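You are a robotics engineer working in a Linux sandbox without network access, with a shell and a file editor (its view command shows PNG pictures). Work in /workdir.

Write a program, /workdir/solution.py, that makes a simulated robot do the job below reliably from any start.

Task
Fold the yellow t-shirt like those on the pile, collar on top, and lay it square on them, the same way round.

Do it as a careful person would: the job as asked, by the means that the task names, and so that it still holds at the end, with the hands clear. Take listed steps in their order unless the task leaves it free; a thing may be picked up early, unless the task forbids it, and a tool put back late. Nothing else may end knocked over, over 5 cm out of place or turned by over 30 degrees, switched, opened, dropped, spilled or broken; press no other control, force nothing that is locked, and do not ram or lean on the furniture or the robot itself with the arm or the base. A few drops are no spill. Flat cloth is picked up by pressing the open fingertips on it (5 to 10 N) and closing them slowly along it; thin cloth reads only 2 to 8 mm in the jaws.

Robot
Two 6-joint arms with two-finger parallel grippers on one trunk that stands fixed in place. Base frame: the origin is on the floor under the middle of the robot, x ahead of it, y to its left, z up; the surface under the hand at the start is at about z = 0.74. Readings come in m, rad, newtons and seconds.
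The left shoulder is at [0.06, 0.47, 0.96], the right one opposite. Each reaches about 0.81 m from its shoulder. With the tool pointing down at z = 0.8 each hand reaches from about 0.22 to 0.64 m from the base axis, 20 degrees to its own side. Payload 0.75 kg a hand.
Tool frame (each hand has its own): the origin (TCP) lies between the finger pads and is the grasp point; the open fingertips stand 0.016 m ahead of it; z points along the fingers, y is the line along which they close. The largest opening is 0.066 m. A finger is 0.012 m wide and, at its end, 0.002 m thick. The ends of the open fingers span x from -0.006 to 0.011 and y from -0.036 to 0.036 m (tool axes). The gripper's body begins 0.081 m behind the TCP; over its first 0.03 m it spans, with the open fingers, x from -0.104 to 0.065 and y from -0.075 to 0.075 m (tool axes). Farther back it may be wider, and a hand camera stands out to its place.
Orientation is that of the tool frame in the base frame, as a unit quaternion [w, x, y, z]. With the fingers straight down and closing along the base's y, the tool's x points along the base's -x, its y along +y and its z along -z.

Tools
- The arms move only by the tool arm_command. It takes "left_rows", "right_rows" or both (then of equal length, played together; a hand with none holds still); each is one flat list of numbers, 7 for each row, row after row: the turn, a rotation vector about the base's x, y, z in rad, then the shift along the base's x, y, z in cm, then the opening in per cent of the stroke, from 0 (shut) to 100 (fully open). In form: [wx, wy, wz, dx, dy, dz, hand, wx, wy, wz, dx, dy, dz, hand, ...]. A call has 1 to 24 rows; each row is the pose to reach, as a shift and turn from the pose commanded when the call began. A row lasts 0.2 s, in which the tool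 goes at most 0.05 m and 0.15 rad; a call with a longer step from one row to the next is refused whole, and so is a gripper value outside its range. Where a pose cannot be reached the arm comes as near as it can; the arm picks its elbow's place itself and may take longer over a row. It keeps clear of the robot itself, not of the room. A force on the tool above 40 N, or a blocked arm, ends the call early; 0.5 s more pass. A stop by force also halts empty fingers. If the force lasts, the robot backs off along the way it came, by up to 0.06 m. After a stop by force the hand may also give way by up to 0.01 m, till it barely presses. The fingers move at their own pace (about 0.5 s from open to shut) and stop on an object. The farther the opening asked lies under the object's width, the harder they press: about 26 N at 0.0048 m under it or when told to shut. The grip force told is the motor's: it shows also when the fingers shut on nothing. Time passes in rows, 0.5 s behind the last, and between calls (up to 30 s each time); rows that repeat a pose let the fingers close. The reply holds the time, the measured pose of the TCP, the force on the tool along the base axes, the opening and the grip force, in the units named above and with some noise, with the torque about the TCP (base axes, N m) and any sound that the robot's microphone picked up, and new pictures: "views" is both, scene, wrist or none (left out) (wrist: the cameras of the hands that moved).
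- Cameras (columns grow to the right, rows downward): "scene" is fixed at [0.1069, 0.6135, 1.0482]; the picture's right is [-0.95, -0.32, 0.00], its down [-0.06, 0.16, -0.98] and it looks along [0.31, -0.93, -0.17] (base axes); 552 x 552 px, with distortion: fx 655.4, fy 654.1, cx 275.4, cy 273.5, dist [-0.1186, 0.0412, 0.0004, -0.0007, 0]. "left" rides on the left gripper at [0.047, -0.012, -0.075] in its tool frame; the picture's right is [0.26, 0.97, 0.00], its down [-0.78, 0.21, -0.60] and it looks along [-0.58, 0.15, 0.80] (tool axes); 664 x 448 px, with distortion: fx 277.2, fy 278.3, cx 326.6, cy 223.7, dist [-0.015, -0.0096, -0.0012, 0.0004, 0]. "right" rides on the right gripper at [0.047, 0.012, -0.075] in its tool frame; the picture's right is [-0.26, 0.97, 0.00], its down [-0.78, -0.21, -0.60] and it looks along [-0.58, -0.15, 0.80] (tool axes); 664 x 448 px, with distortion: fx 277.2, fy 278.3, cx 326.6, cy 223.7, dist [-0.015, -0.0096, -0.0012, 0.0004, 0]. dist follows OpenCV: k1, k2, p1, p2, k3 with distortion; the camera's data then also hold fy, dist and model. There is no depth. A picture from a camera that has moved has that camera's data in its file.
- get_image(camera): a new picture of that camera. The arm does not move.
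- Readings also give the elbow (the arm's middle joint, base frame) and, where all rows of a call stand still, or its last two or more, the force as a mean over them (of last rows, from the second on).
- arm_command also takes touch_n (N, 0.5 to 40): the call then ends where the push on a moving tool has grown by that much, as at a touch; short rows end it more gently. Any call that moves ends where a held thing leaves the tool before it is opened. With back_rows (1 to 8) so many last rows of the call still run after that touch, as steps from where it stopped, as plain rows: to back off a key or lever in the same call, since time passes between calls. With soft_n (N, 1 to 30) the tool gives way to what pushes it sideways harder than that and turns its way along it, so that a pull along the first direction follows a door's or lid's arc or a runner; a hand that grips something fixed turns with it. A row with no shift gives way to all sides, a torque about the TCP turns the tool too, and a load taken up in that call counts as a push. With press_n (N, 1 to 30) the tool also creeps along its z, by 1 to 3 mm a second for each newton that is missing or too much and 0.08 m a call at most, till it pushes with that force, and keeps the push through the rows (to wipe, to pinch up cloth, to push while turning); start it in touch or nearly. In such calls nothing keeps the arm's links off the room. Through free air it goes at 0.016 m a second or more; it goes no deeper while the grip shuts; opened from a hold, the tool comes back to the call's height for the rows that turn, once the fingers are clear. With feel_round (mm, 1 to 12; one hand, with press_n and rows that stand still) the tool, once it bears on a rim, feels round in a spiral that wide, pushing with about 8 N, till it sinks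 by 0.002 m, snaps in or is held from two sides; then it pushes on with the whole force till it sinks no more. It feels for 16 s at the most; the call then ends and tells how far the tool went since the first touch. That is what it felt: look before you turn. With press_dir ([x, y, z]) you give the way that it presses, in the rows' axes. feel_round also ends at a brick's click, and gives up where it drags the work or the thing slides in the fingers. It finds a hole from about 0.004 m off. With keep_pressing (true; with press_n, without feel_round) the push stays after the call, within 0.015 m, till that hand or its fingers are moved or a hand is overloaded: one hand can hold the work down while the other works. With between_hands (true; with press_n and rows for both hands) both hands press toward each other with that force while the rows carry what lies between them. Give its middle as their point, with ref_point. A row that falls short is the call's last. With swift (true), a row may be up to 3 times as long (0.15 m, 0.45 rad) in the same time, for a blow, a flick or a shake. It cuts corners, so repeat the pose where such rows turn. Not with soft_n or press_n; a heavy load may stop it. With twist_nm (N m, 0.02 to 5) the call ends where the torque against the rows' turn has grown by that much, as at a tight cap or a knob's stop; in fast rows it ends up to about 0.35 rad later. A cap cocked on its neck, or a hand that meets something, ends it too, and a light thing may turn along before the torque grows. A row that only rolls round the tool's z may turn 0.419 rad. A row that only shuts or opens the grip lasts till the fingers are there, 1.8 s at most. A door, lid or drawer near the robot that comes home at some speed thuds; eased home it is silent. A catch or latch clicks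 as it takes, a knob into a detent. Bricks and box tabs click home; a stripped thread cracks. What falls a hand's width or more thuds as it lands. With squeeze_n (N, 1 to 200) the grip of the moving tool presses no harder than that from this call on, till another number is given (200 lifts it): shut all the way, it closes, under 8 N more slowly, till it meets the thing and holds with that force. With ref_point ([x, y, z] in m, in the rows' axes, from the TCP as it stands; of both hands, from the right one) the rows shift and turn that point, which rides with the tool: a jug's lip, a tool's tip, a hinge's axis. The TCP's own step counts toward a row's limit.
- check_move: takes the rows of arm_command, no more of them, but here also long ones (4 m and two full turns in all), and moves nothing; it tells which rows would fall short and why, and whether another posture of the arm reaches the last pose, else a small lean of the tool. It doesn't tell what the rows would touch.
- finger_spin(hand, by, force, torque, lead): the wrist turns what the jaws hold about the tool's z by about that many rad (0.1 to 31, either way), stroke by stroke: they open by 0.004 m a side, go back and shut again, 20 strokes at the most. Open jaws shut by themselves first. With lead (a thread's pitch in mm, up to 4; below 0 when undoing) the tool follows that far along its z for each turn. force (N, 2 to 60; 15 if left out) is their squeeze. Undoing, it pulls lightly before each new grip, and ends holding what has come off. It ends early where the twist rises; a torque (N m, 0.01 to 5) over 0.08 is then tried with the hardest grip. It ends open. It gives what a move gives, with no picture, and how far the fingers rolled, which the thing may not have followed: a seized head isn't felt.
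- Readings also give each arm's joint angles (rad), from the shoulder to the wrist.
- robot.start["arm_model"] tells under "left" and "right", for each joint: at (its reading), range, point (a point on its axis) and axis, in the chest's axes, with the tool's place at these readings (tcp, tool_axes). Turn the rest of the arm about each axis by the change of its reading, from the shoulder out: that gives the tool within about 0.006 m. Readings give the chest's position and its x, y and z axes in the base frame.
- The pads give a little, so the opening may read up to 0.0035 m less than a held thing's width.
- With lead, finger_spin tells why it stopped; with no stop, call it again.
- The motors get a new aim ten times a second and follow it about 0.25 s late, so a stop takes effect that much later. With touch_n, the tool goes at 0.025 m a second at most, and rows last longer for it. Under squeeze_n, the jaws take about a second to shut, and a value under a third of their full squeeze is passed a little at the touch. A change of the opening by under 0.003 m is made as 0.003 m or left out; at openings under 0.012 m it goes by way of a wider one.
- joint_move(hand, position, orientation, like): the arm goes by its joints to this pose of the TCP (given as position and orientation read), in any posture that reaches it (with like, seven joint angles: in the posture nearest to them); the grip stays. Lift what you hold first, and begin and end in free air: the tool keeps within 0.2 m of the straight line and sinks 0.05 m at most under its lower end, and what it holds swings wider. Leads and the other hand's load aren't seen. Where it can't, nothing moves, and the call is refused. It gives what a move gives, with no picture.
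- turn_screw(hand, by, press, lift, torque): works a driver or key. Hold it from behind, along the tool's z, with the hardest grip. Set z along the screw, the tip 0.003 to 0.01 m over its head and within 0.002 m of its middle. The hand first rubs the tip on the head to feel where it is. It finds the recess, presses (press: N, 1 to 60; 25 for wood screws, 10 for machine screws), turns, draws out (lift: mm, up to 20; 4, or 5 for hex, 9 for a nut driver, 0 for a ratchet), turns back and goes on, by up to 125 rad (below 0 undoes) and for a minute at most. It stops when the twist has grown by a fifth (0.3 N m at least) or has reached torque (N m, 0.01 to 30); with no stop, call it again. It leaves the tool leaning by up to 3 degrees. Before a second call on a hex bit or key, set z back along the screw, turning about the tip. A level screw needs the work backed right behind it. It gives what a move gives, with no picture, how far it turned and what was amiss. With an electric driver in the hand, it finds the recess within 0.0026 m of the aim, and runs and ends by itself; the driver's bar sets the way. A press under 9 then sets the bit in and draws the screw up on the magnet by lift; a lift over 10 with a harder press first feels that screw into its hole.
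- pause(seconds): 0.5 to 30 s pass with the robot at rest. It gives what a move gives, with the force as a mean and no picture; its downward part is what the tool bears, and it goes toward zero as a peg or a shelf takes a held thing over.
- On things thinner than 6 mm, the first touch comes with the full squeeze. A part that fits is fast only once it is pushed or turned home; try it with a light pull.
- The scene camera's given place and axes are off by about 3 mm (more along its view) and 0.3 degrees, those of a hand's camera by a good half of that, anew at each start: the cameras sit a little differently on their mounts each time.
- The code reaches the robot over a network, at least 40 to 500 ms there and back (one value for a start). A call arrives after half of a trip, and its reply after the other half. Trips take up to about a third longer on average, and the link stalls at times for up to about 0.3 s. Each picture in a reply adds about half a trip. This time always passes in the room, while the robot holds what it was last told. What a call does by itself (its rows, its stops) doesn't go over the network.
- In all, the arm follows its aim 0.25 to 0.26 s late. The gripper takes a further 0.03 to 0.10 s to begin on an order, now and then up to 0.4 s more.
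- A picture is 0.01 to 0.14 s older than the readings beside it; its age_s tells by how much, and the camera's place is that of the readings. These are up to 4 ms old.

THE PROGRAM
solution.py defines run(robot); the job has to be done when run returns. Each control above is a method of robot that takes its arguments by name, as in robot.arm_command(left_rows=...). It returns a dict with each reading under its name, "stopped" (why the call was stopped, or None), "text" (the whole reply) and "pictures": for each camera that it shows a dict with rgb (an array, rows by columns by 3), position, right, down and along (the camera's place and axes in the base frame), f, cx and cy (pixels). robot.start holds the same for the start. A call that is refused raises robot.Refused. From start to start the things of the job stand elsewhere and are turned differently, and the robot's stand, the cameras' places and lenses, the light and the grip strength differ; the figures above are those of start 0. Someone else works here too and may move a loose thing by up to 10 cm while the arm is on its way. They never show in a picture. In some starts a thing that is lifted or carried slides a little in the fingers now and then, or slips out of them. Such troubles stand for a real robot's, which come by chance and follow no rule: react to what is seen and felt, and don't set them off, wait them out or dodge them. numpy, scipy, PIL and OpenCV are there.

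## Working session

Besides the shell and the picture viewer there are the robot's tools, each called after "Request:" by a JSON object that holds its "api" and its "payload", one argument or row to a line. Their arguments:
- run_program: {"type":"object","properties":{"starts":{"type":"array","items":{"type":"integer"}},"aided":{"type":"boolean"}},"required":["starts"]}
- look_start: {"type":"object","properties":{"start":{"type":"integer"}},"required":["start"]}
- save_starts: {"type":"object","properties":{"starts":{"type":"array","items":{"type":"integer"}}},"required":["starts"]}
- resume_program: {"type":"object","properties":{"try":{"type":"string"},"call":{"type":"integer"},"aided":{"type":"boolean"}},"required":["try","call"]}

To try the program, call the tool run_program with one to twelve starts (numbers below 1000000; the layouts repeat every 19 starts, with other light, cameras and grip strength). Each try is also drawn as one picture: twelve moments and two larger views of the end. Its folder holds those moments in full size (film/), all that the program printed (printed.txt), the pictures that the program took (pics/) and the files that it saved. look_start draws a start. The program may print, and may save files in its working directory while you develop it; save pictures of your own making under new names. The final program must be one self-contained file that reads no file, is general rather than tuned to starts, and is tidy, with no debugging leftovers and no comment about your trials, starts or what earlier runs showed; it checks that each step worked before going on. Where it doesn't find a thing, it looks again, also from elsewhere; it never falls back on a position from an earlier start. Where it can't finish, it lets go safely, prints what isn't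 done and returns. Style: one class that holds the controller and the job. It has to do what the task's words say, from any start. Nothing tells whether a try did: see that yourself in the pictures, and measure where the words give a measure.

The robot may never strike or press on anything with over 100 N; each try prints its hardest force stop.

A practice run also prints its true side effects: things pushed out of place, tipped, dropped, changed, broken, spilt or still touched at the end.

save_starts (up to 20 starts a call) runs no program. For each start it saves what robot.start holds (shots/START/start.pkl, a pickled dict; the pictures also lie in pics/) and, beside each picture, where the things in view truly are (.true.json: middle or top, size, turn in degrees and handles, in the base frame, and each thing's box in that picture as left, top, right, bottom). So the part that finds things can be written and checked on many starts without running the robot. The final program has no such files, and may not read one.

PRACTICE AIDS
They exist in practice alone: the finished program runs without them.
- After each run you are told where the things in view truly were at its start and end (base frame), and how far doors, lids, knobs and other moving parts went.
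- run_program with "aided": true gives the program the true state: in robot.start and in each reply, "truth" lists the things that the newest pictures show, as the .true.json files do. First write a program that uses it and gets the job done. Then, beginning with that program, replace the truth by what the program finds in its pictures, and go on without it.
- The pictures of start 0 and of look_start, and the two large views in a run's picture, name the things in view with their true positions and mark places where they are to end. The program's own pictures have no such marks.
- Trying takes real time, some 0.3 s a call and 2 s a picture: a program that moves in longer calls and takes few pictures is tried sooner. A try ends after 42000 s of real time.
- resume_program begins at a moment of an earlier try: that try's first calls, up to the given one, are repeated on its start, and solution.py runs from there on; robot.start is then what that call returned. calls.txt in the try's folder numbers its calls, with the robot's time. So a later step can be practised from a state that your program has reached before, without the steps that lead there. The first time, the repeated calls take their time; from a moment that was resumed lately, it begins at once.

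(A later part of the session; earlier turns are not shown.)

```bash
cd /workdir && ls && ls dev && wc -l dev/core.py solution.py && tail -60 solution.py
```

```text
__pycache__
dev
pics
runs
shots
solution.py
start0
base.py
build.sh
cal.pkl
cal.py
cal2.py
cal3.pkl
cal3.py
cal4.pkl
cal4.py
cal_view.py
cmp.py
core.py
core_013.py
core_014.py
core_015.py
core_016.py
core_017.py
core_020.py
core_021.py
core_022.py
core_023.py
e1.py
e2.py
e3.py
e4.py
e5.py
e6.py
e7.py
e8.py
fingers.py
kin.py
lib.py
m_left.png
m_right.png
m_scene.png
margin.py
mock.py
mock.sh
mock2.py
mont.py
o.png
o1.py
s.png
s1.png
s2.png
s3.png
score.py
seg1.py
sheet.py
stack.py
t1.py
t10.py
t11.py
t12.py
t2.py
t3.py
t4.py
t5.py
t6.py
t7.py
t8.py
t9.py
viewsearch.py
vs2.py
vs3.py
wrap.py
zoom.py
  1022 dev/core.py
  1090 solution.py
  2112 total
        super().__init__(robot); s.log=[('start',robot.start,{})]; s.tr=open('trace.txt','w'); s.nt=open('notes.txt','w'); s.count={}; s.t0=time.time()
        s.key=None; s.vary()
    def vary(s):
        s.P={**getattr(s,'P',{}),**OVER.get('all',{}),**OVER.get(s.key,{})}
        for k,v in s.P.items():
            if k.isupper(): setattr(s,k,v)
    def state(s):
        small=lambda o: None if o is None else {k:v for k,v in vars(o).items() if k not in('area','view')}
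        return dict(errors=dict(s.errors),table=s.table,frame=s.frame,shape=s.shape,aim=dict(s.aim),sent=dict(s.sent),pile=small(s.pile),folded=small(s.folded))
    def send(s, batch, options):
        try: return super().send(batch, options)
        finally:
            r=s.reading; t=f"t={r['time']} real={time.time()-s.t0:.0f} rows={len(next(iter(batch.values())))} {options} stop={r.get('stopped')}"
            for h in batch:
                p,R=s.true_pose(h); t+=f"\n   {h[0]} tip={(p+s.TIP*R[:,2]-s.table*UP).round(3)} aim-p={((s.aim[h][0]-p)*1000).round(0)} dR={np.degrees(turn_between(R,s.aim[h][1])).round(0)} F={r[h+'_contact_force']} w={r[h+'_grip_width']}"
            odd=[l for l in r.get('text','').split('\n') if not l.startswith(('left_','right_','chest','time','left joints','right joints','truth'))]
            s.tr.write(t+(f"\n   TEXT {str(odd)[:300]}" if odd else '')+'\n'); s.tr.flush()
            rep=dict(r)
            if 'views' not in options: rep['pictures']={}
            rep.pop('arm_model',None); s.log.append(('call',rep,s.state()))
    def note(s, tag, *what, pic=True):
        s.count[tag]=s.count.get(tag,0)+1; tag+=str(s.count[tag]) if s.count[tag]>1 or tag in('pinch','side','lay','sq') else ''
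        fmt=lambda w: w if isinstance(w,str) else str(np.round(np.array(w,float),4 if tag.startswith(('pinch','lay','hung','laid')) else 3).tolist()).replace(' ','')
        line=f"{tag} t={s.reading['time']:.0f} "+' '.join(map(fmt,what)); s.nt.write(line+'\n'); s.nt.flush(); s.tr.write('== '+line+'\n')
        rep=dict(s.reading); rep.pop('arm_model',None); last=[x[1]['pictures'] for x in s.log if x[1].get('pictures') and x[0]=='call'][-1:]
        rep['pictures']=dict(last[0]) if last else {}
        if pic: g=s.robot.get_image(camera='scene'); rep['pictures'].update(g['pictures']); rep['scene_truth']=g.get('truth')
        s.log.append((tag,rep,s.state()))
    def widths(s,hands): return [s.reading[h+'_grip_width'] for h in hands]
    def size(s): return [*s.frame,s.folded.length,s.folded.width]
    def find_shirt_and_pile(s):
        super().find_shirt_and_pile(); p=s.pile; s.key=min(PILES,key=lambda k:np.linalg.norm((np.array(PILES[k])-p.frame-[0,.003,0])*[1,1,.003])); s.vary()
        s.note('cal',[s.table,*s.frame],'pile',[*p.frame,p.length,p.width,p.height],f"key {s.key} {OVER.get(s.key,'')}",pic=False)
    def flat_shirt_fault(s): r=super().flat_shirt_fault(); s.note('slid',s.frame,str(r),pic=False); return r
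    def side_fault(s,near):
        r=super().side_fault(near); pts=s.cloth_points(); s.note('side',s.frame,[np.diff(s.span(pts,0,u))[0] for u in(.04,.13,.22,.31,.39)],str(r)); return r
    def strip_fault(s): r=super().strip_fault(); s.note('back',s.size(),str(r),pic=False); return r
    def collar_fault(s): r=super().collar_fault(); s.note('packet',s.size(),str(r)); return r
    def packet_fault(s): r=super().packet_fault(); s.note('spun',s.size(),s.pile.frame,str(r)); return r
    def place_on_pile(s,view):
        r='apart'
        try: r=super().place_on_pile(view); return r
        finally: s.note('sq',r)
    def withdraw(s): s.note('withdraw',caller(),repr(sys.exc_info()[1])); return super().withdraw()
    def press(s,paths,force,**o):
        super().press(paths,force,**o)
        if caller()=='pinch' and 'hold' in o: s.note('pinch',s.widths(paths),pic=False)
    def carry(s,paths,**o):
        super().carry(paths,**o)
        if caller()=='follow': s.note('hung' if 'views' in o else 'laid',s.widths(paths),pic=False)
        if caller() in('lay_on_pile','lift_side'): s.note('lay',s.widths(paths),pic=False)
    def pat(s,spot):
        super().pat(spot); s.move({'right':[STAY]},views='wrist'); tr=[t for t in s.reading.get('truth') or [] if t['name']=='yellow t-shirt']
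        s.note('pat',spot,*[[t['top_z'],t['centre'][2]] for t in tr],pic=False)
def run(robot):
    d=Dev(robot)
    try: d.run(); d.note('end')
    except Exception: print(traceback.format_exc()[-200:]); d.nt.write(traceback.format_exc())
    finally: pickle.dump(d.log,open('log.pkl','wb')); d.nt.close(); d.tr.close()
OVER={**{k:dict(SHOULDER_BITE=(.031,.02)) for k in (5,7,11,13)},**{k:dict(SHOULDER_BITE=(.027,.016)) for k in (15,17,18,3)}}
```

```bash
cd /workdir && sed -n 1,520p dev/core.py
```

```text
"""Folds the T-shirt that lies face down on the table and lays it on the pile of folded ones.

The hand cameras are first calibrated on the outline of the flat shirt. Both hands then fold in
the two sides and fold the shoulders down onto the hem, which brings the collar on top. The right
hand turns the packet the pile's way round, lifts it by its side and lays it on the pile.
"""
import re
from contextlib import suppress
from types import SimpleNamespace

import cv2
import numpy as np

HANDS = ("left", "right")
SIDE = {"left": 1, "right": -1}
OTHER = {"left": "right", "right": "left"}
UP = np.array([0.0, 0.0, 1.0])
STAY = (None, None, None)


def turn(vector):
    """Rotation matrix of a rotation vector."""
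    return cv2.Rodrigues(np.asarray(vector, float))[0]


def turn_between(start, end):
    """Rotation vector that takes one orientation to another."""
    return cv2.Rodrigues(end @ start.T)[0].ravel()


def heading(degrees):
    """Unit vector in the table's plane."""
    return np.array([np.cos(np.radians(degrees)), np.sin(np.radians(degrees))])


def bearing(vector):
    return np.degrees(np.arctan2(vector[1], vector[0]))


def wrap(degrees, period=360):
    return (degrees + period / 2) % period - period / 2


def tilt(lean, toward):
    """Rotation that leans downward fingers by so many degrees toward a bearing."""
    x, y = heading(toward)
    return turn(np.radians(lean) * np.array([y, -x, 0.0]))


def down(yaw):
    """Fingers straight down; at yaw 0 they close along y, at 90 along x."""
    return turn(np.radians(yaw) * UP) @ np.diag([-1.0, 1.0, -1.0])


def to_table(frame, points):
    """From a frame (x, y, bearing), with u along and v to the left, to the base frame."""
    c, s = heading(frame[2])
    return np.asarray(points, float) @ np.array([[c, s], [-s, c]]) + frame[:2]


def to_frame(frame, points):
    c, s = heading(frame[2])
    return (np.asarray(points, float) - frame[:2]) @ np.array([[c, -s], [s, c]])


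def hull(points):
    return cv2.convexHull(points.astype(np.float32))[:, 0]


def extents(points, bearings):
    """How far the points reach toward each bearing."""
    return (points @ heading(bearings)).max(0)


class Trouble(Exception):
    """A step has gone wrong."""


class ShirtFolder:
    # The robot, in m.
    WRIST = 0.2             # from the wrist to the TCP
    FOREARM = 0.299
    REACH = 0.58            # from the shoulder to the wrist, with the elbow still bent
    TIP = 0.016             # from the TCP to the fingertips
    STROKE = 0.066
    FINGER = np.array([[x, y, z] for z, xs, ys in ((0.018, (-0.006, 0.013), (-0.003, 0.004)),
                                                   (-0.04, (-0.016, 0.024), (-0.002, 0.032)),
                                                   (-0.07, (-0.020, 0.028), (-0.002, 0.038)))
                       for x in xs for y in ys])
    # Poses from which the open fingers hide little: x, y, z, yaw, lean and its bearing.
    VIEWS = {"table": {"left": (0.259, 0.238, 1.2, -10, 41, -131), "right": (0.267, -0.3, 1.151, 11, 45, 130)},
             "near": {"left": (0.27, 0.2, 0.87, -40, 0, 0), "right": (0.27, -0.22, 0.87, 40, 0, 0)},
             "pile": {"left": (0.38, 0.2, 1.22, -12, 58, -117), "right": (0.36, -0.357, 1.23, -69, 52, 98)}}
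    # The map of the table: its corner and cell size in m, and its cells along x and y.
    MAP_CORNER, CELL, MAP_SHAPE = np.array([0.1, -0.75]), 0.001, (750, 1200)
    # Half a T-shirt of length 1, as a first guess: hem, armpit, cuff, cuff, shoulder, neck, nape.
    T_SHIRT = np.array([[0.0, 0.37], [0.6, 0.37], [0.56, 0.47], [0.77, 0.56], [0.88, 0.4], [1.0, 0.12], [0.97, 0.05]])
    HEM, ARMPIT, CUFF_LOW, CUFF_HIGH, SHOULDER, NECK, NAPE = range(7)
    TRIES = 3
    OFFSETS = ((0, 0), (-0.04, -0.04), (-0.04, 0.04))
    # Where things are to lie so that the hands reach them clear of the robot's body, in m.
    FLAT_PLACE = np.array([0.276, 0.0, 0.0])
    COLLAR_X = 0.612
    PACKET_X = 0.31
    # How far in from its edges the cloth is pinched, in m; pairs are along and across the shirt.
    CUFF_BITE = 0.032
    CORNER_BITE = (0.023, 0.018)
    SHOULDER_BITE = (0.027, 0.02)
    PACKET_BITES = (0.058, 0.065, 0.072)
    BOTH_HALVES = 0.0062    # the least that the jaws read when they hold all layers of a packet
    CREEP = 0.005           # how far a packet's upper half creeps over the lower one when it is drawn along
    PATS = ((0.015, -0.055), (-0.05, -0.055), (-0.05, 0.055), (0.015, 0.055))

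    def __init__(self, robot):
        self.robot = robot
        self.reading = dict(robot.start)
        self.table = 0.74
        self.arms = {hand: self.read_model(hand) for hand in HANDS}
        self.errors = {hand: np.zeros(12) for hand in HANDS}
        self.sent, self.aim = {}, {}
        for hand in HANDS:
            self.resync(hand)
            self.aim[hand] = (*self.sent[hand], 100.0)
        self.shape = self.frame = self.cloth = self.yellow = None
        self.pile = self.folded = self.fit = None
        self.bites = list(self.PACKET_BITES)
        self.wary = True

    # ------------------------------------------------------------------ kinematics

    def read_model(self, hand):
        model = self.reading["arm_model"][hand]
        chest, axes = np.array(self.reading["chest position"]), np.array(self.reading["chest axes"])
        used = np.linalg.norm(model["axis"], axis=1) > 0.5
        spin = np.array(model["axis"])[used] @ axes
        return SimpleNamespace(used=used, at=np.array(model["at"])[used], range=np.array(model["range"])[used],
                               points=np.array(model["point"])[used] @ axes + chest,
                               axes=spin / np.linalg.norm(spin, axis=1, keepdims=True),
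                               tcp=np.array(model["tcp"]) @ axes + chest,
                               tool=axes.T @ np.array(model["tool_axes"]).T)

    def joints(self, hand):
        return np.array(self.reading[hand + "_joint angles"])[self.arms[hand].used]

    def forward(self, hand, joints):
        """The TCP, the tool's axes and the Jacobian at these joint angles."""
        arm = self.arms[hand]
        rotation, shift, points, axes = np.eye(3), np.zeros(3), [], []
        for point, axis, angle in zip(arm.points, arm.axes, joints - arm.at):
            points.append(rotation @ point + shift)
            axes.append(rotation @ axis)
            step = turn(axis * angle)
            shift = shift + rotation @ (point - step @ point)
            rotation = rotation @ step
        tcp = rotation @ arm.tcp + shift
        return tcp, rotation @ arm.tool, np.hstack([np.cross(axes, tcp - points), self.WRIST * np.array(axes)]).T

    def inverse(self, hand, position, rotation, joints):
        """The joint angles for a pose, from nearby ones."""
        for _ in range(8):
            tcp, tool, jacobian = self.forward(hand, joints)
            miss = np.r_[position - tcp, self.WRIST * turn_between(tool, rotation)]
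            if np.linalg.norm(miss) < 0.001:
                break
            step = np.linalg.solve(jacobian.T @ jacobian + 4e-4 * np.eye(6), jacobian.T @ miss)
            joints = np.clip(joints + step, *self.arms[hand].range.T)
        return joints

    def tool_error(self, hand, joints, errors):
        """How the tool is shifted and turned by errors of the joints and of the arm's place."""
        tcp, tool, _ = self.forward(hand, joints)
        true_tcp, true_tool, _ = self.forward(hand, joints + errors[:6])
        return true_tcp - tcp + errors[6:9], true_tool @ tool.T

    def read_pose(self, hand):
        w, *vector = self.reading[hand + "_orientation"]
        size = np.linalg.norm(vector)
        return np.array(self.reading[hand + "_position"]), turn(np.array(vector) * 2 * np.arctan2(size, w) / size)

    def true_pose(self, hand):
        position, rotation = self.read_pose(hand)
        shift, twist = self.tool_error(hand, self.joints(hand), self.errors[hand])
        return position + shift, twist @ rotation

    def reaches(self, hand, place, height, rotation):
        """Whether the elbow stays bent and the upper arm short of its lowest."""
        arm = self.arms[hand]
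        elbow = turn(arm.axes[1] * (arm.range[1, 1] - 0.06 - arm.at[1])) @ (arm.points[2] - arm.points[1])
        wrist = self.above(place, height, rotation) - self.WRIST * rotation[:, 2] - arm.points[1]
        return (np.linalg.norm(wrist) < self.REACH and
                np.hypot(np.hypot(*wrist[:2]) - np.hypot(*elbow[:2]), wrist[2] - elbow[2]) < self.FOREARM)

    def pose(self, hand, place, height, rotation, opening):
        """A waypoint for the fingertips, the tool leaned away from the shoulder as far as the reach needs."""
        outward = bearing(place - self.arms[hand].points[1][:2])
        for lean in range(60):
            leaned = tilt(lean, outward) @ rotation
            if self.reaches(hand, place, height, leaned):
                return self.above(place, height, leaned), leaned, opening
        raise Trouble(f"the {hand} hand can't reach {np.round(place, 2)}")

    def level(self, hand, place, yaw):
        """An orientation that reaches a place on the table with both fingertips at one height."""
        for lean in sorted(range(-45, 46), key=abs):
            if self.reaches(hand, place, 0.005, tilt(lean, yaw) @ down(yaw)):
                return tilt(lean, yaw) @ down(yaw)
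        raise Trouble(f"the {hand} hand can't reach the cloth at {np.round(place, 2)}")

    def above(self, place, height, rotation):
        """The TCP's position when the fingertips stand so high over a place on the table."""
        return np.r_[place, self.table + height] - self.TIP * rotation[:, 2]

    # ------------------------------------------------------------------ motion

    def resync(self, hand):
        self.sent[hand] = self.read_pose(hand)

    def move(self, paths, step=0.045, rows=1, hold=0, **options):
        """Takes the hands together through waypoints (position, orientation, opening; None keeps it)."""
        ways = {hand: [] for hand in paths}
        for waypoints in zip(*paths.values()):
            starts = [self.aim[hand] for hand in paths]
            ends = [[old if new is None else new for old, new in zip(*pair)] for pair in zip(starts, waypoints)]
            count = max(rows, *(int(np.ceil(max(np.linalg.norm(end[0] - start[0]) / step,
                                                np.linalg.norm(turn_between(start[1], end[1])) / 0.135)))
                                for start, end in zip(starts, ends)))
            for hand, start, end in zip(paths, starts, ends):
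                for part in np.linspace(0, 1, count + 1)[1:]:
                    ways[hand].append((start[0] + part * (end[0] - start[0]),
                                       turn(part * turn_between(start[1], end[1])) @ start[1],
                                       start[2] + part * (end[2] - start[2])))
                self.aim[hand] = tuple(end)
        ways = {hand: way + way[-1:] * hold for hand, way in ways.items()}
        while all(ways.values()):
            batch = {hand: self.commands(hand, way[:24]) for hand, way in ways.items()}
            last = len(next(iter(ways.values()))) <= 24
            self.aim.update({hand: way[:24][-1] for hand, way in ways.items()})
            short = self.send(batch, {k: v for k, v in options.items() if k != "views" or last})
            ways = {hand: way[short or 24:] for hand, way in ways.items()}

    def commands(self, hand, way):
        """The poses to command so that the tool truly takes this way, in steps the arm accepts."""
        joints, (last_position, last_rotation), result = self.joints(hand), self.sent[hand], []
        for position, rotation, opening in way:
            joints = self.inverse(hand, position, rotation, joints)
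            shift, twist = self.tool_error(hand, joints, -self.errors[hand])
            change, swing = position + shift - last_position, turn_between(last_rotation, twist @ rotation)
            last_position = last_position + change * min(1, 0.049 / max(np.linalg.norm(change), 1e-9))
            last_rotation = turn(swing * min(1, 0.148 / max(np.linalg.norm(swing), 1e-9))) @ last_rotation
            result.append((last_position, last_rotation, opening))
        return result

    def send(self, batch, options):
        rows = {hand + "_rows": [float(number) for position, rotation, opening in way for number in
                                 (*turn_between(self.sent[hand][1], rotation), *(100 * (position - self.sent[hand][0])),
                                  np.clip(opening, 0, 100))]
                for hand, way in batch.items()}
        reply = self.robot.arm_command(**rows, **options)
        self.reading.update(reply)
        short = re.search(r"out of reach.*?row (\d+)", reply["text"])
        for hand, way in batch.items():
            self.sent[hand] = way[-1][:2]
            if reply["stopped"] or short:
                self.resync(hand)
                self.aim[hand] = (*self.true_pose(hand), way[int(short[1]) - 1 if short else -1][2])
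            elif "press_n" in options:
                sunk = (self.read_pose(hand)[0][2] - 0.005 - self.sent[hand][0][2]) * UP
                self.sent[hand] = (self.sent[hand][0] + sunk, self.sent[hand][1])
                self.aim[hand] = (self.aim[hand][0] + sunk, *self.aim[hand][1:])
        if reply["stopped"]:
            raise Trouble(f"a move was cut short: {reply['stopped']}")
        return int(short[1]) if short else 0

    def tips(self, hand):
        """The place on the table under the fingertips."""
        position, rotation = self.true_pose(hand)
        return (position + self.TIP * rotation[:, 2])[:2]

    def settle(self, paths, **options):
        """Like move, but first takes up what the soft joints have left the tools short of."""
        for hand in paths:
            self.resync(hand)
        self.move(paths, **options)

    def view_pose(self, name, hand, offset=(0, 0)):
        x, y, z, yaw, lean, toward = self.VIEWS[name][hand]
        return np.array([x + offset[0], y + offset[1], z]), tilt(lean, toward) @ down(yaw), 100

    # ------------------------------------------------------------------ seeing

    def take(self, hand):
        """The hand's newest picture, with where it shows yellow and where the fingers leave it free."""
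        picture = self.reading["pictures"][hand]
        lens = np.array([[picture["f"], 0, picture["cx"]], [0, picture["fy"], picture["cy"]], [0, 0, 1]])
        rgb = cv2.undistort(picture["rgb"], lens, np.array(picture["dist"], float)).astype(np.float32)
        _, green, blue = cv2.split(cv2.GaussianBlur(rgb, (0, 0), 0.8))
        view = SimpleNamespace(hand=hand, joints=self.joints(hand), lens=lens, grey=green,
                               position=np.array(picture["position"]),
                               axes=np.array([picture[axis] for axis in ("right", "down", "along")]),
                               yellow=np.clip((green - blue) / np.minimum(green + blue + 10, 280) / 0.44, 0, 1) * (green > 18))
        view.tcp, view.tool = self.read_pose(hand)
        view.free = np.zeros(green.shape, np.uint8)
        view.free[6:-6, 6:-6] = 1
        for side in (1, -1):
            finger = (self.FINGER + [0, self.reading[hand + "_grip_width"] / 2, 0]) * [1, side, 1]
            seen = (finger @ view.tool.T + view.tcp - view.position) @ view.axes.T
            pixels = seen[:, :2] / np.maximum(seen[:, 2:], 0.003) * lens.diagonal()[:2] + lens[:2, 2]
            cv2.fillConvexPoly(view.free, cv2.convexHull(pixels.astype(np.int32)), 0)
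        return view

    def look(self, name, offset=(0, 0)):
        self.move({hand: [self.view_pose(name, hand, offset)] for hand in HANDS}, hold=2, views="wrist")
        return [self.take(hand) for hand in HANDS]

    def camera(self, view, errors=None):
        """Where the camera truly stood, and its axes as rows."""
        errors = self.errors[view.hand] if errors is None else errors
        shift, twist = self.tool_error(view.hand, view.joints, errors)
        return view.tcp + shift + twist @ (view.position - view.tcp + view.tool @ errors[9:]), view.axes @ twist.T

    def from_above(self, view, image, height):
        """A picture redrawn on the map of the table as if all in it lay at this height."""
        position, axes = self.camera(view)
        corner = np.r_[self.MAP_CORNER, self.table + height] - position
        warp = view.lens @ axes @ np.array([[0, self.CELL, corner[0]], [self.CELL, 0, corner[1]], [0, 0, corner[2]]])
        flat = cv2.warpPerspective(image.astype(np.float32), warp, self.MAP_SHAPE[::-1],
                                   flags=cv2.INTER_LINEAR | cv2.WARP_INVERSE_MAP)
        rows, columns = np.ogrid[:self.MAP_SHAPE[0], :self.MAP_SHAPE[1]]
        return flat * (warp[2, 0] * columns + warp[2, 1] * rows + warp[2, 2] > 0.02)

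    def cloth_map(self, views, height):
        """The cells that all the views that see them show yellow, and the cells that are seen at all."""
        cloth, seen = np.ones(self.MAP_SHAPE, bool), np.zeros(self.MAP_SHAPE, bool)
        for view in views:
            free = self.from_above(view, view.free, height) > 0.99
            cloth &= (self.from_above(view, view.yellow, height) > 0.5) | ~free
            seen |= free
        return cloth & seen, seen

    def patches(self, cloth):
        """The outlines of the larger pieces in a map, in m, the largest first."""
        cloth = cv2.morphologyEx(cloth.astype(np.uint8), cv2.MORPH_OPEN, np.ones((9, 9), np.uint8))
        outlines = cv2.findContours(cloth, cv2.RETR_EXTERNAL, cv2.CHAIN_APPROX_NONE)[0]
        return [outline[:, 0, ::-1] * self.CELL + self.MAP_CORNER
                for outline in sorted(outlines, key=cv2.contourArea, reverse=True)
                if cv2.contourArea(outline) * self.CELL ** 2 > 0.008]

    def filled(self, outline):
        area = np.zeros(self.MAP_SHAPE, np.uint8)
        cv2.fillPoly(area, [np.round((outline - self.MAP_CORNER) / self.CELL).astype(np.int32)[:, ::-1]], 1)
        return area > 0

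    def edge_rays(self, view):
        """Rays, in the camera's axes, to points on the rim of the yellow and to points just outside them."""
        outlines = cv2.findContours((view.yellow > 0.5).astype(np.uint8), cv2.RETR_EXTERNAL, cv2.CHAIN_APPROX_NONE)[0]
        pixels = np.vstack([np.zeros((0, 2), int)] + [o[::6, 0] for o in outlines if cv2.contourArea(o) > 600])
        pixels = pixels[view.free[pixels[:, 1], pixels[:, 0]] > 0]
        at = (pixels[:, 1], pixels[:, 0])
        inward = np.c_[np.gradient(view.yellow, axis=1)[at], np.gradient(view.yellow, axis=0)[at]]
        steepness = np.linalg.norm(inward, axis=1, keepdims=True) + 1e-6
        pixels = pixels + inward / steepness * np.clip((0.5 - view.yellow[at][:, None]) / steepness, -1, 1)
        return [np.c_[some, np.ones(len(some))] @ np.linalg.inv(view.lens).T
                for some in (pixels, pixels - inward / steepness)]

    @staticmethod
    def outline(shape):
        return np.vstack([shape, shape[::-1] * [1, -1]])

    def off_outline(self, camera, rays, table, frame, shape):
        """How far, in pixels, each ray meets the table from the shirt's outline, and where in its frame."""
        position, axes = camera
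        rays = rays @ axes
        slope = np.maximum(-rays[:, 2], 0.05)
        depth = (position[2] - table) / slope
        points = to_frame(frame, position[:2] + depth[:, None] * rays[:, :2])
        corners = self.outline(shape)
        edges = np.roll(corners, -1, 0) - corners
        offsets = points[:, None] - corners
        offsets -= np.clip((offsets * edges).sum(2) / (edges ** 2).sum(1), 0, 1)[..., None] * edges
        nearest = (offsets ** 2).sum(2).argmin(1)
        offsets, edges = offsets[np.arange(len(points)), nearest], edges[nearest]
        outside = np.sign(edges[:, 0] * offsets[:, 1] - edges[:, 1] * offsets[:, 0])
        return outside * np.linalg.norm(offsets, axis=1) / depth * 277 * slope / np.linalg.norm(rays, axis=1), points

    @staticmethod
    def robust_fit(misses, usable, prior, size, scales):
        """Gauss-Newton on unknowns of about unit size; misses well beyond the shrinking scale have no pull."""
        values = np.zeros(size)
        for scale in scales:
            now = misses(values)
            weights = np.r_[usable(values) / (1 + (now / scale) ** 2) / max(scale / 2, 1.5), np.ones(len(prior(values)))]
            now = np.r_[now, prior(values)]
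            slopes = np.array([np.r_[misses(values + step), prior(values + step)] - now
                               for step in 1e-4 * np.eye(size)]).T / 1e-4
            values = values - np.linalg.lstsq(slopes * weights[:, None], now * weights, rcond=None)[0]
        return values

    def rough_frame(self, views, shape=None):
        """Lays a T-shirt over the largest yellow piece. Gives its frame, its shape and how well it covers."""
        pieces = self.patches(self.cloth_map(views, 0.002)[0])
        if not pieces:
            return None, shape, 0.0
        cloth = self.filled(pieces[0])
        middle = np.argwhere(cloth).mean(0) * self.CELL + self.MAP_CORNER
        if shape is None:
            unit = cv2.contourArea(self.outline(self.T_SHIRT).astype(np.float32))
            shape = self.T_SHIRT * np.sqrt(cloth.sum() / unit) * self.CELL
        moments = cv2.moments(self.outline(shape).astype(np.float32))
        frames = [np.r_[middle - heading(angle) * moments["m10"] / moments["m00"], angle] for angle in range(-180, 180, 6)]
        covers = [(area & cloth).sum() / (area | cloth).sum()
                  for area in (self.filled(to_table(frame, self.outline(shape))) for frame in frames)]
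        return frames[int(np.argmax(covers))], shape, max(covers)

    def calibrate(self, views, frame, shape):
        """Finds the arms' errors, the table's height and the shirt's outline on which all the views agree."""
        rays = [self.edge_rays(view) for view in views]
        arm = [0.04, 0.02, 0.02, 0.08, 0.04, 0.05] + [0.006] * 3 + [0.002] * 3
        spread = np.r_[arm, arm, 0.004, 0.1, 0.1, 20, 0.3, 0, np.full(13, 0.01), np.full(3 * len(views), 0.004)]
        guess = np.r_[np.zeros(24), self.table, frame, 1, np.zeros(14 + 3 * len(views))]
        working = [(hand, self.inverse(hand, np.array([x, y * SIDE[hand], 0.85]), down(0), self.arms[hand].at))
                   for hand in HANDS for x, y in ((0.3, 0.05), (0.5, 0.2), (0.3, 0.35))]

        def unpack(values):
            values = guess + values * spread
            return (dict(zip(HANDS, values[:24].reshape(2, 12))), values[24], values[25:28],
                    shape * values[28] + values[29:43].reshape(-1, 2), values[43:].reshape(-1, 3))

        def misses(values, outside=0):
            errors, *layout, play = unpack(values)
            cameras = [self.camera(view, errors[view.hand]) for view in views]
            return np.concatenate([self.off_outline((position, axes @ turn(slack)), some[outside], *layout)[0]
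                                   for (position, axes), slack, some in zip(cameras, play, rays)])

        def usable(values):
            return misses(values, 1) - misses(values) > 0.4

        def prior(values):
            """The errors turn the tools by degrees, but shift them by millimetres only."""
            errors = unpack(values)[0]
            return np.r_[values, np.ravel([self.tool_error(hand, q, errors[hand])[0] for hand, q in working]) / 0.005]

        values = self.robust_fit(misses, usable, prior, len(guess), (30, 25, 20, 15, 10, 8, 6, 4, 3, 2, 2))
        self.errors, self.table, self.frame, self.shape, _ = unpack(values)
        off = np.abs(misses(values))[usable(values)]
        return np.sum(off < 2) / max(np.sum(off < 15), 1)

    def fit_frame(self, views, frame, side=0):
        """Fits the flat outline, or only one side of it, to the views. Gives the frame and the share that fits."""
        sights = [(self.camera(view), self.edge_rays(view)) for view in views]
        spread = np.array([0.03, 0.03, 5])

        def found(values, outside=0):
            each = [self.off_outline(camera, rays[outside], self.table, frame + values * spread, self.shape)
                    for camera, rays in sights]
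            return [np.concatenate(part) for part in zip(*each)]

        def usable(values):
            off, points = found(values)
            return (found(values, 1)[0] - off > 0.4) & (points[:, 1] * side >= -0.03)

        values = self.robust_fit(lambda v: found(v)[0], usable, lambda v: v, 3, (15, 10, 8, 6, 4, 3, 2, 2))
        off = np.abs(found(values)[0])[usable(values)]
        return frame + values * spread, np.sum(off < 2.5) / max(np.sum(off < 15), 30)

    def cells(self, area):
        return np.argwhere(area) * self.CELL + self.MAP_CORNER

    def cloth_points(self):
        return to_frame(self.frame, self.cells(self.cloth))

    def survey(self, packet=False):
        """Looks at the shirt from above and keeps the map of where it lies; a packet's print counts as cloth."""
        for offset in self.OFFSETS:
            views = self.look("pile" if packet else "table", offset)
            self.yellow = self.cloth_map(views, 0.011 if packet else 0.004)[0]
            pieces = [self.filled(hull(outline) if packet else outline) for outline in self.patches(self.yellow)]
            shares = [(piece & self.cloth).sum() for piece in pieces]
            if any(shares):
                self.cloth = pieces[int(np.argmax(shares))]
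                return views
        raise Trouble("the shirt isn't to be seen on the table")

    @staticmethod
    def span(points, axis, at):
        """The ends of a cut through the points where one coordinate has this value."""
        cut = points[np.abs(points[:, axis] - at) < 0.008, 1 - axis]
        if len(cut) < 50:
            raise Trouble("the shirt hasn't the shape that it should have by now")
        return np.percentile(cut, [0.2, 99.8])

    def measure(self, area, roughly):
        """An oblong area's frame, in its middle and with about this bearing, and its size."""
        cells = self.cells(area)
        middle, _, angle = cv2.minAreaRect(cells.astype(np.float32) * 1000)
        frame = np.r_[np.array(middle) / 1000, roughly + wrap(angle - roughly, 90)]
        points = to_frame(frame, cells)
        stations = np.linspace(-0.33, 0.28, 7) * np.ptp(points[:, 0])
        sides = np.array([self.span(points, 0, u) for u in stations])
        slope, offset = np.polyfit(stations, sides.mean(1), 1)
        ends = np.median([self.span(points, 1, offset + v) for v in np.linspace(-0.04, 0.04, 5)], axis=0)
        frame = np.r_[to_table(frame, [ends.mean(), offset]), wrap(frame[2] + np.degrees(np.arctan(slope)))]
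        return SimpleNamespace(frame=frame, length=ends[1] - ends[0], width=np.median(sides[:, 1] - sides[:, 0]),
                               outline=to_frame(frame, hull(cells)), area=area)

    def still_there(self, view, height):
        """Whether the cloth round the fingers lies as the last survey saw it."""
        cloth, seen = self.cloth_map([view], height)
        near = self.filled(view.tcp[:2] + 0.1 * heading(np.arange(0, 360, 15)).T) & seen & ~self.widened(self.pile.area, 0.05)
        wrong = (cloth & ~self.widened(self.yellow, 0.02)) | (~cloth & ~self.widened(~self.yellow, 0.02))
        return (wrong & near).sum() * self.CELL ** 2 < 0.0008

    def widened(self, area, margin):
        return cv2.distanceTransform((~area).astype(np.uint8), cv2.DIST_L2, 3) * self.CELL <= margin

    def pile_area(self, view, height):
        """Where the view shows the whole of a second piece of cloth, with any print on it."""
        cloth, seen = self.cloth_map([view], height)
        for outline in self.patches(cloth & ~self.widened(self.cloth, 0.01)):
            area = self.filled(hull(outline))
            if 0.02 < area.sum() * self.CELL ** 2 < 0.1 and seen[self.widened(area, 0.004)].all():
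```

Request:
{"api": "run_program", "payload": {
  "starts": [81,83,87,89,91,93,94,79,76,77,80,84],
  "aided": true
}}

```text
start 81: the program ran to its end; ended at 180 s after 89 calls; force stops 0; side effects: none; picture: runs/023_start81/film.png
truly, at the start (base frame, m): yellow t-shirt middle [0.428, -0.022, 0.742], its own corners (two of the hem, then the upper outer ends) [[0.197, -0.189, 0.742], [0.197, 0.144, 0.742], [0.543, 0.23, 0.743], [0.543, -0.274, 0.743]], the middle of its top edge [0.631, -0.022, 0.742], 100% lying open; folded yellow t-shirt middle [0.359, -0.391, 0.771], turned -101.0 degrees; folded yellow t-shirt middle [0.367, -0.404, 0.75], turned -104.0 degrees
truly, at the end (base frame, m): yellow t-shirt middle [0.353, -0.395, 0.794], its own corners (two of the hem, then the upper outer ends) [[0.439, -0.378, 0.796], [0.432, -0.448, 0.796], [0.357, -0.467, 0.793], [0.362, -0.36, 0.793]], the middle of its top edge [0.462, -0.413, 0.783], 27% lying open
The shirt lies folded on the pile.

start 83: the program ran to its end; ended at 209 s after 89 calls; force stops 0; side effects: none; picture: runs/023_start83/film.png
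truly, at the start (base frame, m): yellow t-shirt middle [0.428, -0.022, 0.742], its own corners (two of the hem, then the upper outer ends) [[0.197, -0.189, 0.742], [0.197, 0.144, 0.742], [0.543, 0.23, 0.743], [0.543, -0.274, 0.743]], the middle of its top edge [0.631, -0.022, 0.742], 100% lying open; folded yellow t-shirt middle [0.338, -0.36, 0.771], turned -90.0 degrees; folded yellow t-shirt middle [0.349, -0.369, 0.75], turned -93.0 degrees
truly, at the end (base frame, m): yellow t-shirt middle [0.333, -0.363, 0.794], its own corners (two of the hem, then the upper outer ends) [[0.424, -0.32, 0.797], [0.418, -0.418, 0.796], [0.336, -0.448, 0.788], [0.365, -0.322, 0.792]], the middle of its top edge [0.442, -0.359, 0.783], 27% lying open
The shirt lies folded on the pile.

start 87: the program ran to its end; ended at 193 s after 89 calls; force stops 0; side effects: none; picture: runs/023_start87/film.png
truly, at the start (base frame, m): yellow t-shirt middle [0.428, -0.022, 0.742], its own corners (two of the hem, then the upper outer ends) [[0.197, -0.189, 0.742], [0.197, 0.144, 0.742], [0.543, 0.23, 0.743], [0.543, -0.274, 0.743]], the middle of its top edge [0.631, -0.022, 0.742], 100% lying open; folded yellow t-shirt middle [0.36, -0.429, 0.771], turned -96.0 degrees; folded yellow t-shirt middle [0.37, -0.443, 0.75], turned -98.0 degrees
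truly, at the end (base frame, m): yellow t-shirt middle [0.361, -0.43, 0.793], its own corners (two of the hem, then the upper outer ends) [[0.449, -0.391, 0.794], [0.44, -0.486, 0.792], [0.367, -0.468, 0.787], [0.398, -0.439, 0.789]], the middle of its top edge [0.471, -0.435, 0.783], 29% lying open
The shirt lies folded on the pile.

start 89: the program ran to its end; ended at 181 s after 88 calls; force stops 0; side effects: none; picture: runs/023_start89/film.png
truly, at the start (base frame, m): yellow t-shirt middle [0.428, -0.022, 0.742], its own corners (two of the hem, then the upper outer ends) [[0.197, -0.189, 0.742], [0.197, 0.144, 0.742], [0.543, 0.23, 0.743], [0.543, -0.274, 0.743]], the middle of its top edge [0.631, -0.022, 0.742], 100% lying open; folded yellow t-shirt middle [0.34, -0.441, 0.771], turned -66.0 degrees; folded yellow t-shirt middle [0.352, -0.445, 0.75], turned -68.0 degrees
truly, at the end (base frame, m): yellow t-shirt middle [0.335, -0.438, 0.794], its own corners (two of the hem, then the upper outer ends) [[0.407, -0.367, 0.791], [0.426, -0.442, 0.798], [0.38, -0.499, 0.793], [0.298, -0.388, 0.791]], the middle of its top edge [0.437, -0.405, 0.787], 28% lying open
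The shirt lies folded on the pile.

start 91: the program ran to its end; ended at 189 s after 89 calls; force stops 0; side effects: none; picture: runs/023_start91/film.png
truly, at the start (base frame, m): yellow t-shirt middle [0.428, -0.022, 0.742], its own corners (two of the hem, then the upper outer ends) [[0.197, -0.189, 0.742], [0.197, 0.144, 0.742], [0.543, 0.23, 0.743], [0.543, -0.274, 0.743]], the middle of its top edge [0.631, -0.022, 0.742], 100% lying open; folded yellow t-shirt middle [0.374, -0.437, 0.771], turned -92.0 degrees; folded yellow t-shirt middle [0.384, -0.447, 0.75], turned -94.0 degrees
truly, at the end (base frame, m): yellow t-shirt middle [0.365, -0.435, 0.794], its own corners (two of the hem, then the upper outer ends) [[0.46, -0.394, 0.789], [0.45, -0.466, 0.797], [0.362, -0.517, 0.804], [0.356, -0.405, 0.787]], the middle of its top edge [0.472, -0.441, 0.784], 27% lying open
The shirt lies folded on the pile.

start 93: the program ran to its end; ended at 193 s after 89 calls; force stops 0; side effects: none; picture: runs/023_start93/film.png
truly, at the start (base frame, m): yellow t-shirt middle [0.428, -0.022, 0.742], its own corners (two of the hem, then the upper outer ends) [[0.197, -0.189, 0.742], [0.197, 0.144, 0.742], [0.543, 0.23, 0.743], [0.543, -0.274, 0.743]], the middle of its top edge [0.631, -0.022, 0.742], 100% lying open; folded yellow t-shirt middle [0.417, -0.408, 0.771], turned -96.0 degrees; folded yellow t-shirt middle [0.426, -0.423, 0.75], turned -99.0 degrees
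truly, at the end (base frame, m): yellow t-shirt middle [0.413, -0.404, 0.793], its own corners (two of the hem, then the upper outer ends) [[0.505, -0.386, 0.788], [0.494, -0.449, 0.794], [0.389, -0.501, 0.77], [0.432, -0.353, 0.791]], the middle of its top edge [0.523, -0.425, 0.783], 29% lying open
The shirt lies folded on the pile.

start 94: the program ran to its end; ended at 189 s after 89 calls; force stops 0; side effects: none; picture: runs/023_start94/film.png
truly, at the start (base frame, m): yellow t-shirt middle [0.428, -0.022, 0.742], its own corners (two of the hem, then the upper outer ends) [[0.197, -0.189, 0.742], [0.197, 0.144, 0.742], [0.543, 0.23, 0.743], [0.543, -0.274, 0.743]], the middle of its top edge [0.631, -0.022, 0.742], 100% lying open; folded yellow t-shirt middle [0.396, -0.398, 0.771], turned -91.0 degrees; folded yellow t-shirt middle [0.407, -0.407, 0.75], turned -93.0 degrees
truly, at the end (base frame, m): yellow t-shirt middle [0.394, -0.4, 0.795], its own corners (two of the hem, then the upper outer ends) [[0.489, -0.357, 0.792], [0.488, -0.429, 0.796], [0.372, -0.488, 0.79], [0.373, -0.331, 0.791]], the middle of its top edge [0.503, -0.407, 0.787], 27% lying open
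The shirt lies folded on the pile.

start 79: the program ran to its end; ended at 186 s after 89 calls; force stops 0; side effects: none; picture: runs/023_start79/film.png
truly, at the start (base frame, m): yellow t-shirt middle [0.428, -0.022, 0.742], its own corners (two of the hem, then the upper outer ends) [[0.197, -0.189, 0.742], [0.197, 0.144, 0.742], [0.543, 0.23, 0.743], [0.543, -0.274, 0.743]], the middle of its top edge [0.631, -0.022, 0.742], 100% lying open; folded yellow t-shirt middle [0.39, -0.423, 0.771], turned -99.0 degrees; folded yellow t-shirt middle [0.398, -0.438, 0.75], turned -101.0 degrees
truly, at the end (base frame, m): yellow t-shirt middle [0.386, -0.425, 0.794], its own corners (two of the hem, then the upper outer ends) [[0.454, -0.386, 0.797], [0.463, -0.476, 0.8], [0.389, -0.527, 0.793], [0.401, -0.371, 0.791]], the middle of its top edge [0.492, -0.435, 0.783], 28% lying open
The shirt lies folded on the pile.

start 76: the program ran to its end; ended at 205 s after 89 calls; force stops 0; side effects: none; picture: runs/023_start76/film.png
truly, at the start (base frame, m): yellow t-shirt middle [0.428, -0.022, 0.742], its own corners (two of the hem, then the upper outer ends) [[0.197, -0.189, 0.742], [0.197, 0.144, 0.742], [0.543, 0.23, 0.743], [0.543, -0.274, 0.743]], the middle of its top edge [0.631, -0.022, 0.742], 100% lying open; folded yellow t-shirt middle [0.365, -0.436, 0.771], turned -89.0 degrees; folded yellow t-shirt middle [0.376, -0.443, 0.75], turned -91.0 degrees
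truly, at the end (base frame, m): yellow t-shirt middle [0.362, -0.438, 0.794], its own corners (two of the hem, then the upper outer ends) [[0.452, -0.395, 0.791], [0.437, -0.475, 0.798], [0.396, -0.478, 0.791], [0.37, -0.44, 0.8]], the middle of its top edge [0.465, -0.445, 0.787], 27% lying open
The shirt lies folded on the pile.

start 77: the program ran to its end; ended at 178 s after 88 calls; force stops 0; side effects: none; picture: runs/023_start77/film.png
truly, at the start (base frame, m): yellow t-shirt middle [0.428, -0.022, 0.742], its own corners (two of the hem, then the upper outer ends) [[0.197, -0.189, 0.742], [0.197, 0.144, 0.742], [0.543, 0.23, 0.743], [0.543, -0.274, 0.743]], the middle of its top edge [0.631, -0.022, 0.742], 100% lying open; folded yellow t-shirt middle [0.428, -0.442, 0.771], turned -65.0 degrees; folded yellow t-shirt middle [0.44, -0.446, 0.75], turned -68.0 degrees
truly, at the end (base frame, m): yellow t-shirt middle [0.425, -0.439, 0.794], its own corners (two of the hem, then the upper outer ends) [[0.489, -0.357, 0.791], [0.521, -0.433, 0.793], [0.455, -0.539, 0.783], [0.41, -0.394, 0.799]], the middle of its top edge [0.525, -0.402, 0.786], 28% lying open
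The shirt lies folded on the pile.

start 80: the program ran to its end; ended at 199 s after 88 calls; force stops 0; side effects: none; picture: runs/023_start80/film.png
truly, at the start (base frame, m): yellow t-shirt middle [0.428, -0.022, 0.742], its own corners (two of the hem, then the upper outer ends) [[0.197, -0.189, 0.742], [0.197, 0.144, 0.742], [0.543, 0.23, 0.743], [0.543, -0.274, 0.743]], the middle of its top edge [0.631, -0.022, 0.742], 100% lying open; folded yellow t-shirt middle [0.354, -0.459, 0.771], turned -87.0 degrees; folded yellow t-shirt middle [0.366, -0.465, 0.75], turned -90.0 degrees
truly, at the end (base frame, m): yellow t-shirt middle [0.353, -0.46, 0.794], its own corners (two of the hem, then the upper outer ends) [[0.45, -0.407, 0.789], [0.445, -0.486, 0.804], [0.358, -0.484, 0.792], [0.388, -0.416, 0.79]], the middle of its top edge [0.455, -0.456, 0.797], 26% lying open
The shirt lies folded on the pile.

start 84: the program ran to its end; ended at 193 s after 89 calls; force stops 0; side effects: none; picture: runs/023_start84/film.png
truly, at the start (base frame, m): yellow t-shirt middle [0.428, -0.022, 0.742], its own corners (two of the hem, then the upper outer ends) [[0.197, -0.189, 0.742], [0.197, 0.144, 0.742], [0.543, 0.23, 0.743], [0.543, -0.274, 0.743]], the middle of its top edge [0.631, -0.022, 0.742], 100% lying open; folded yellow t-shirt middle [0.345, -0.434, 0.771], turned -113.0 degrees; folded yellow t-shirt middle [0.35, -0.44, 0.75], turned -116.0 degrees
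truly, at the end (base frame, m): yellow t-shirt middle [0.337, -0.434, 0.795], its own corners (two of the hem, then the upper outer ends) [[0.431, -0.434, 0.796], [0.403, -0.496, 0.796], [0.326, -0.512, 0.798], [0.337, -0.438, 0.787]], the middle of its top edge [0.439, -0.475, 0.783], 28% lying open
The shirt lies folded on the pile.
```

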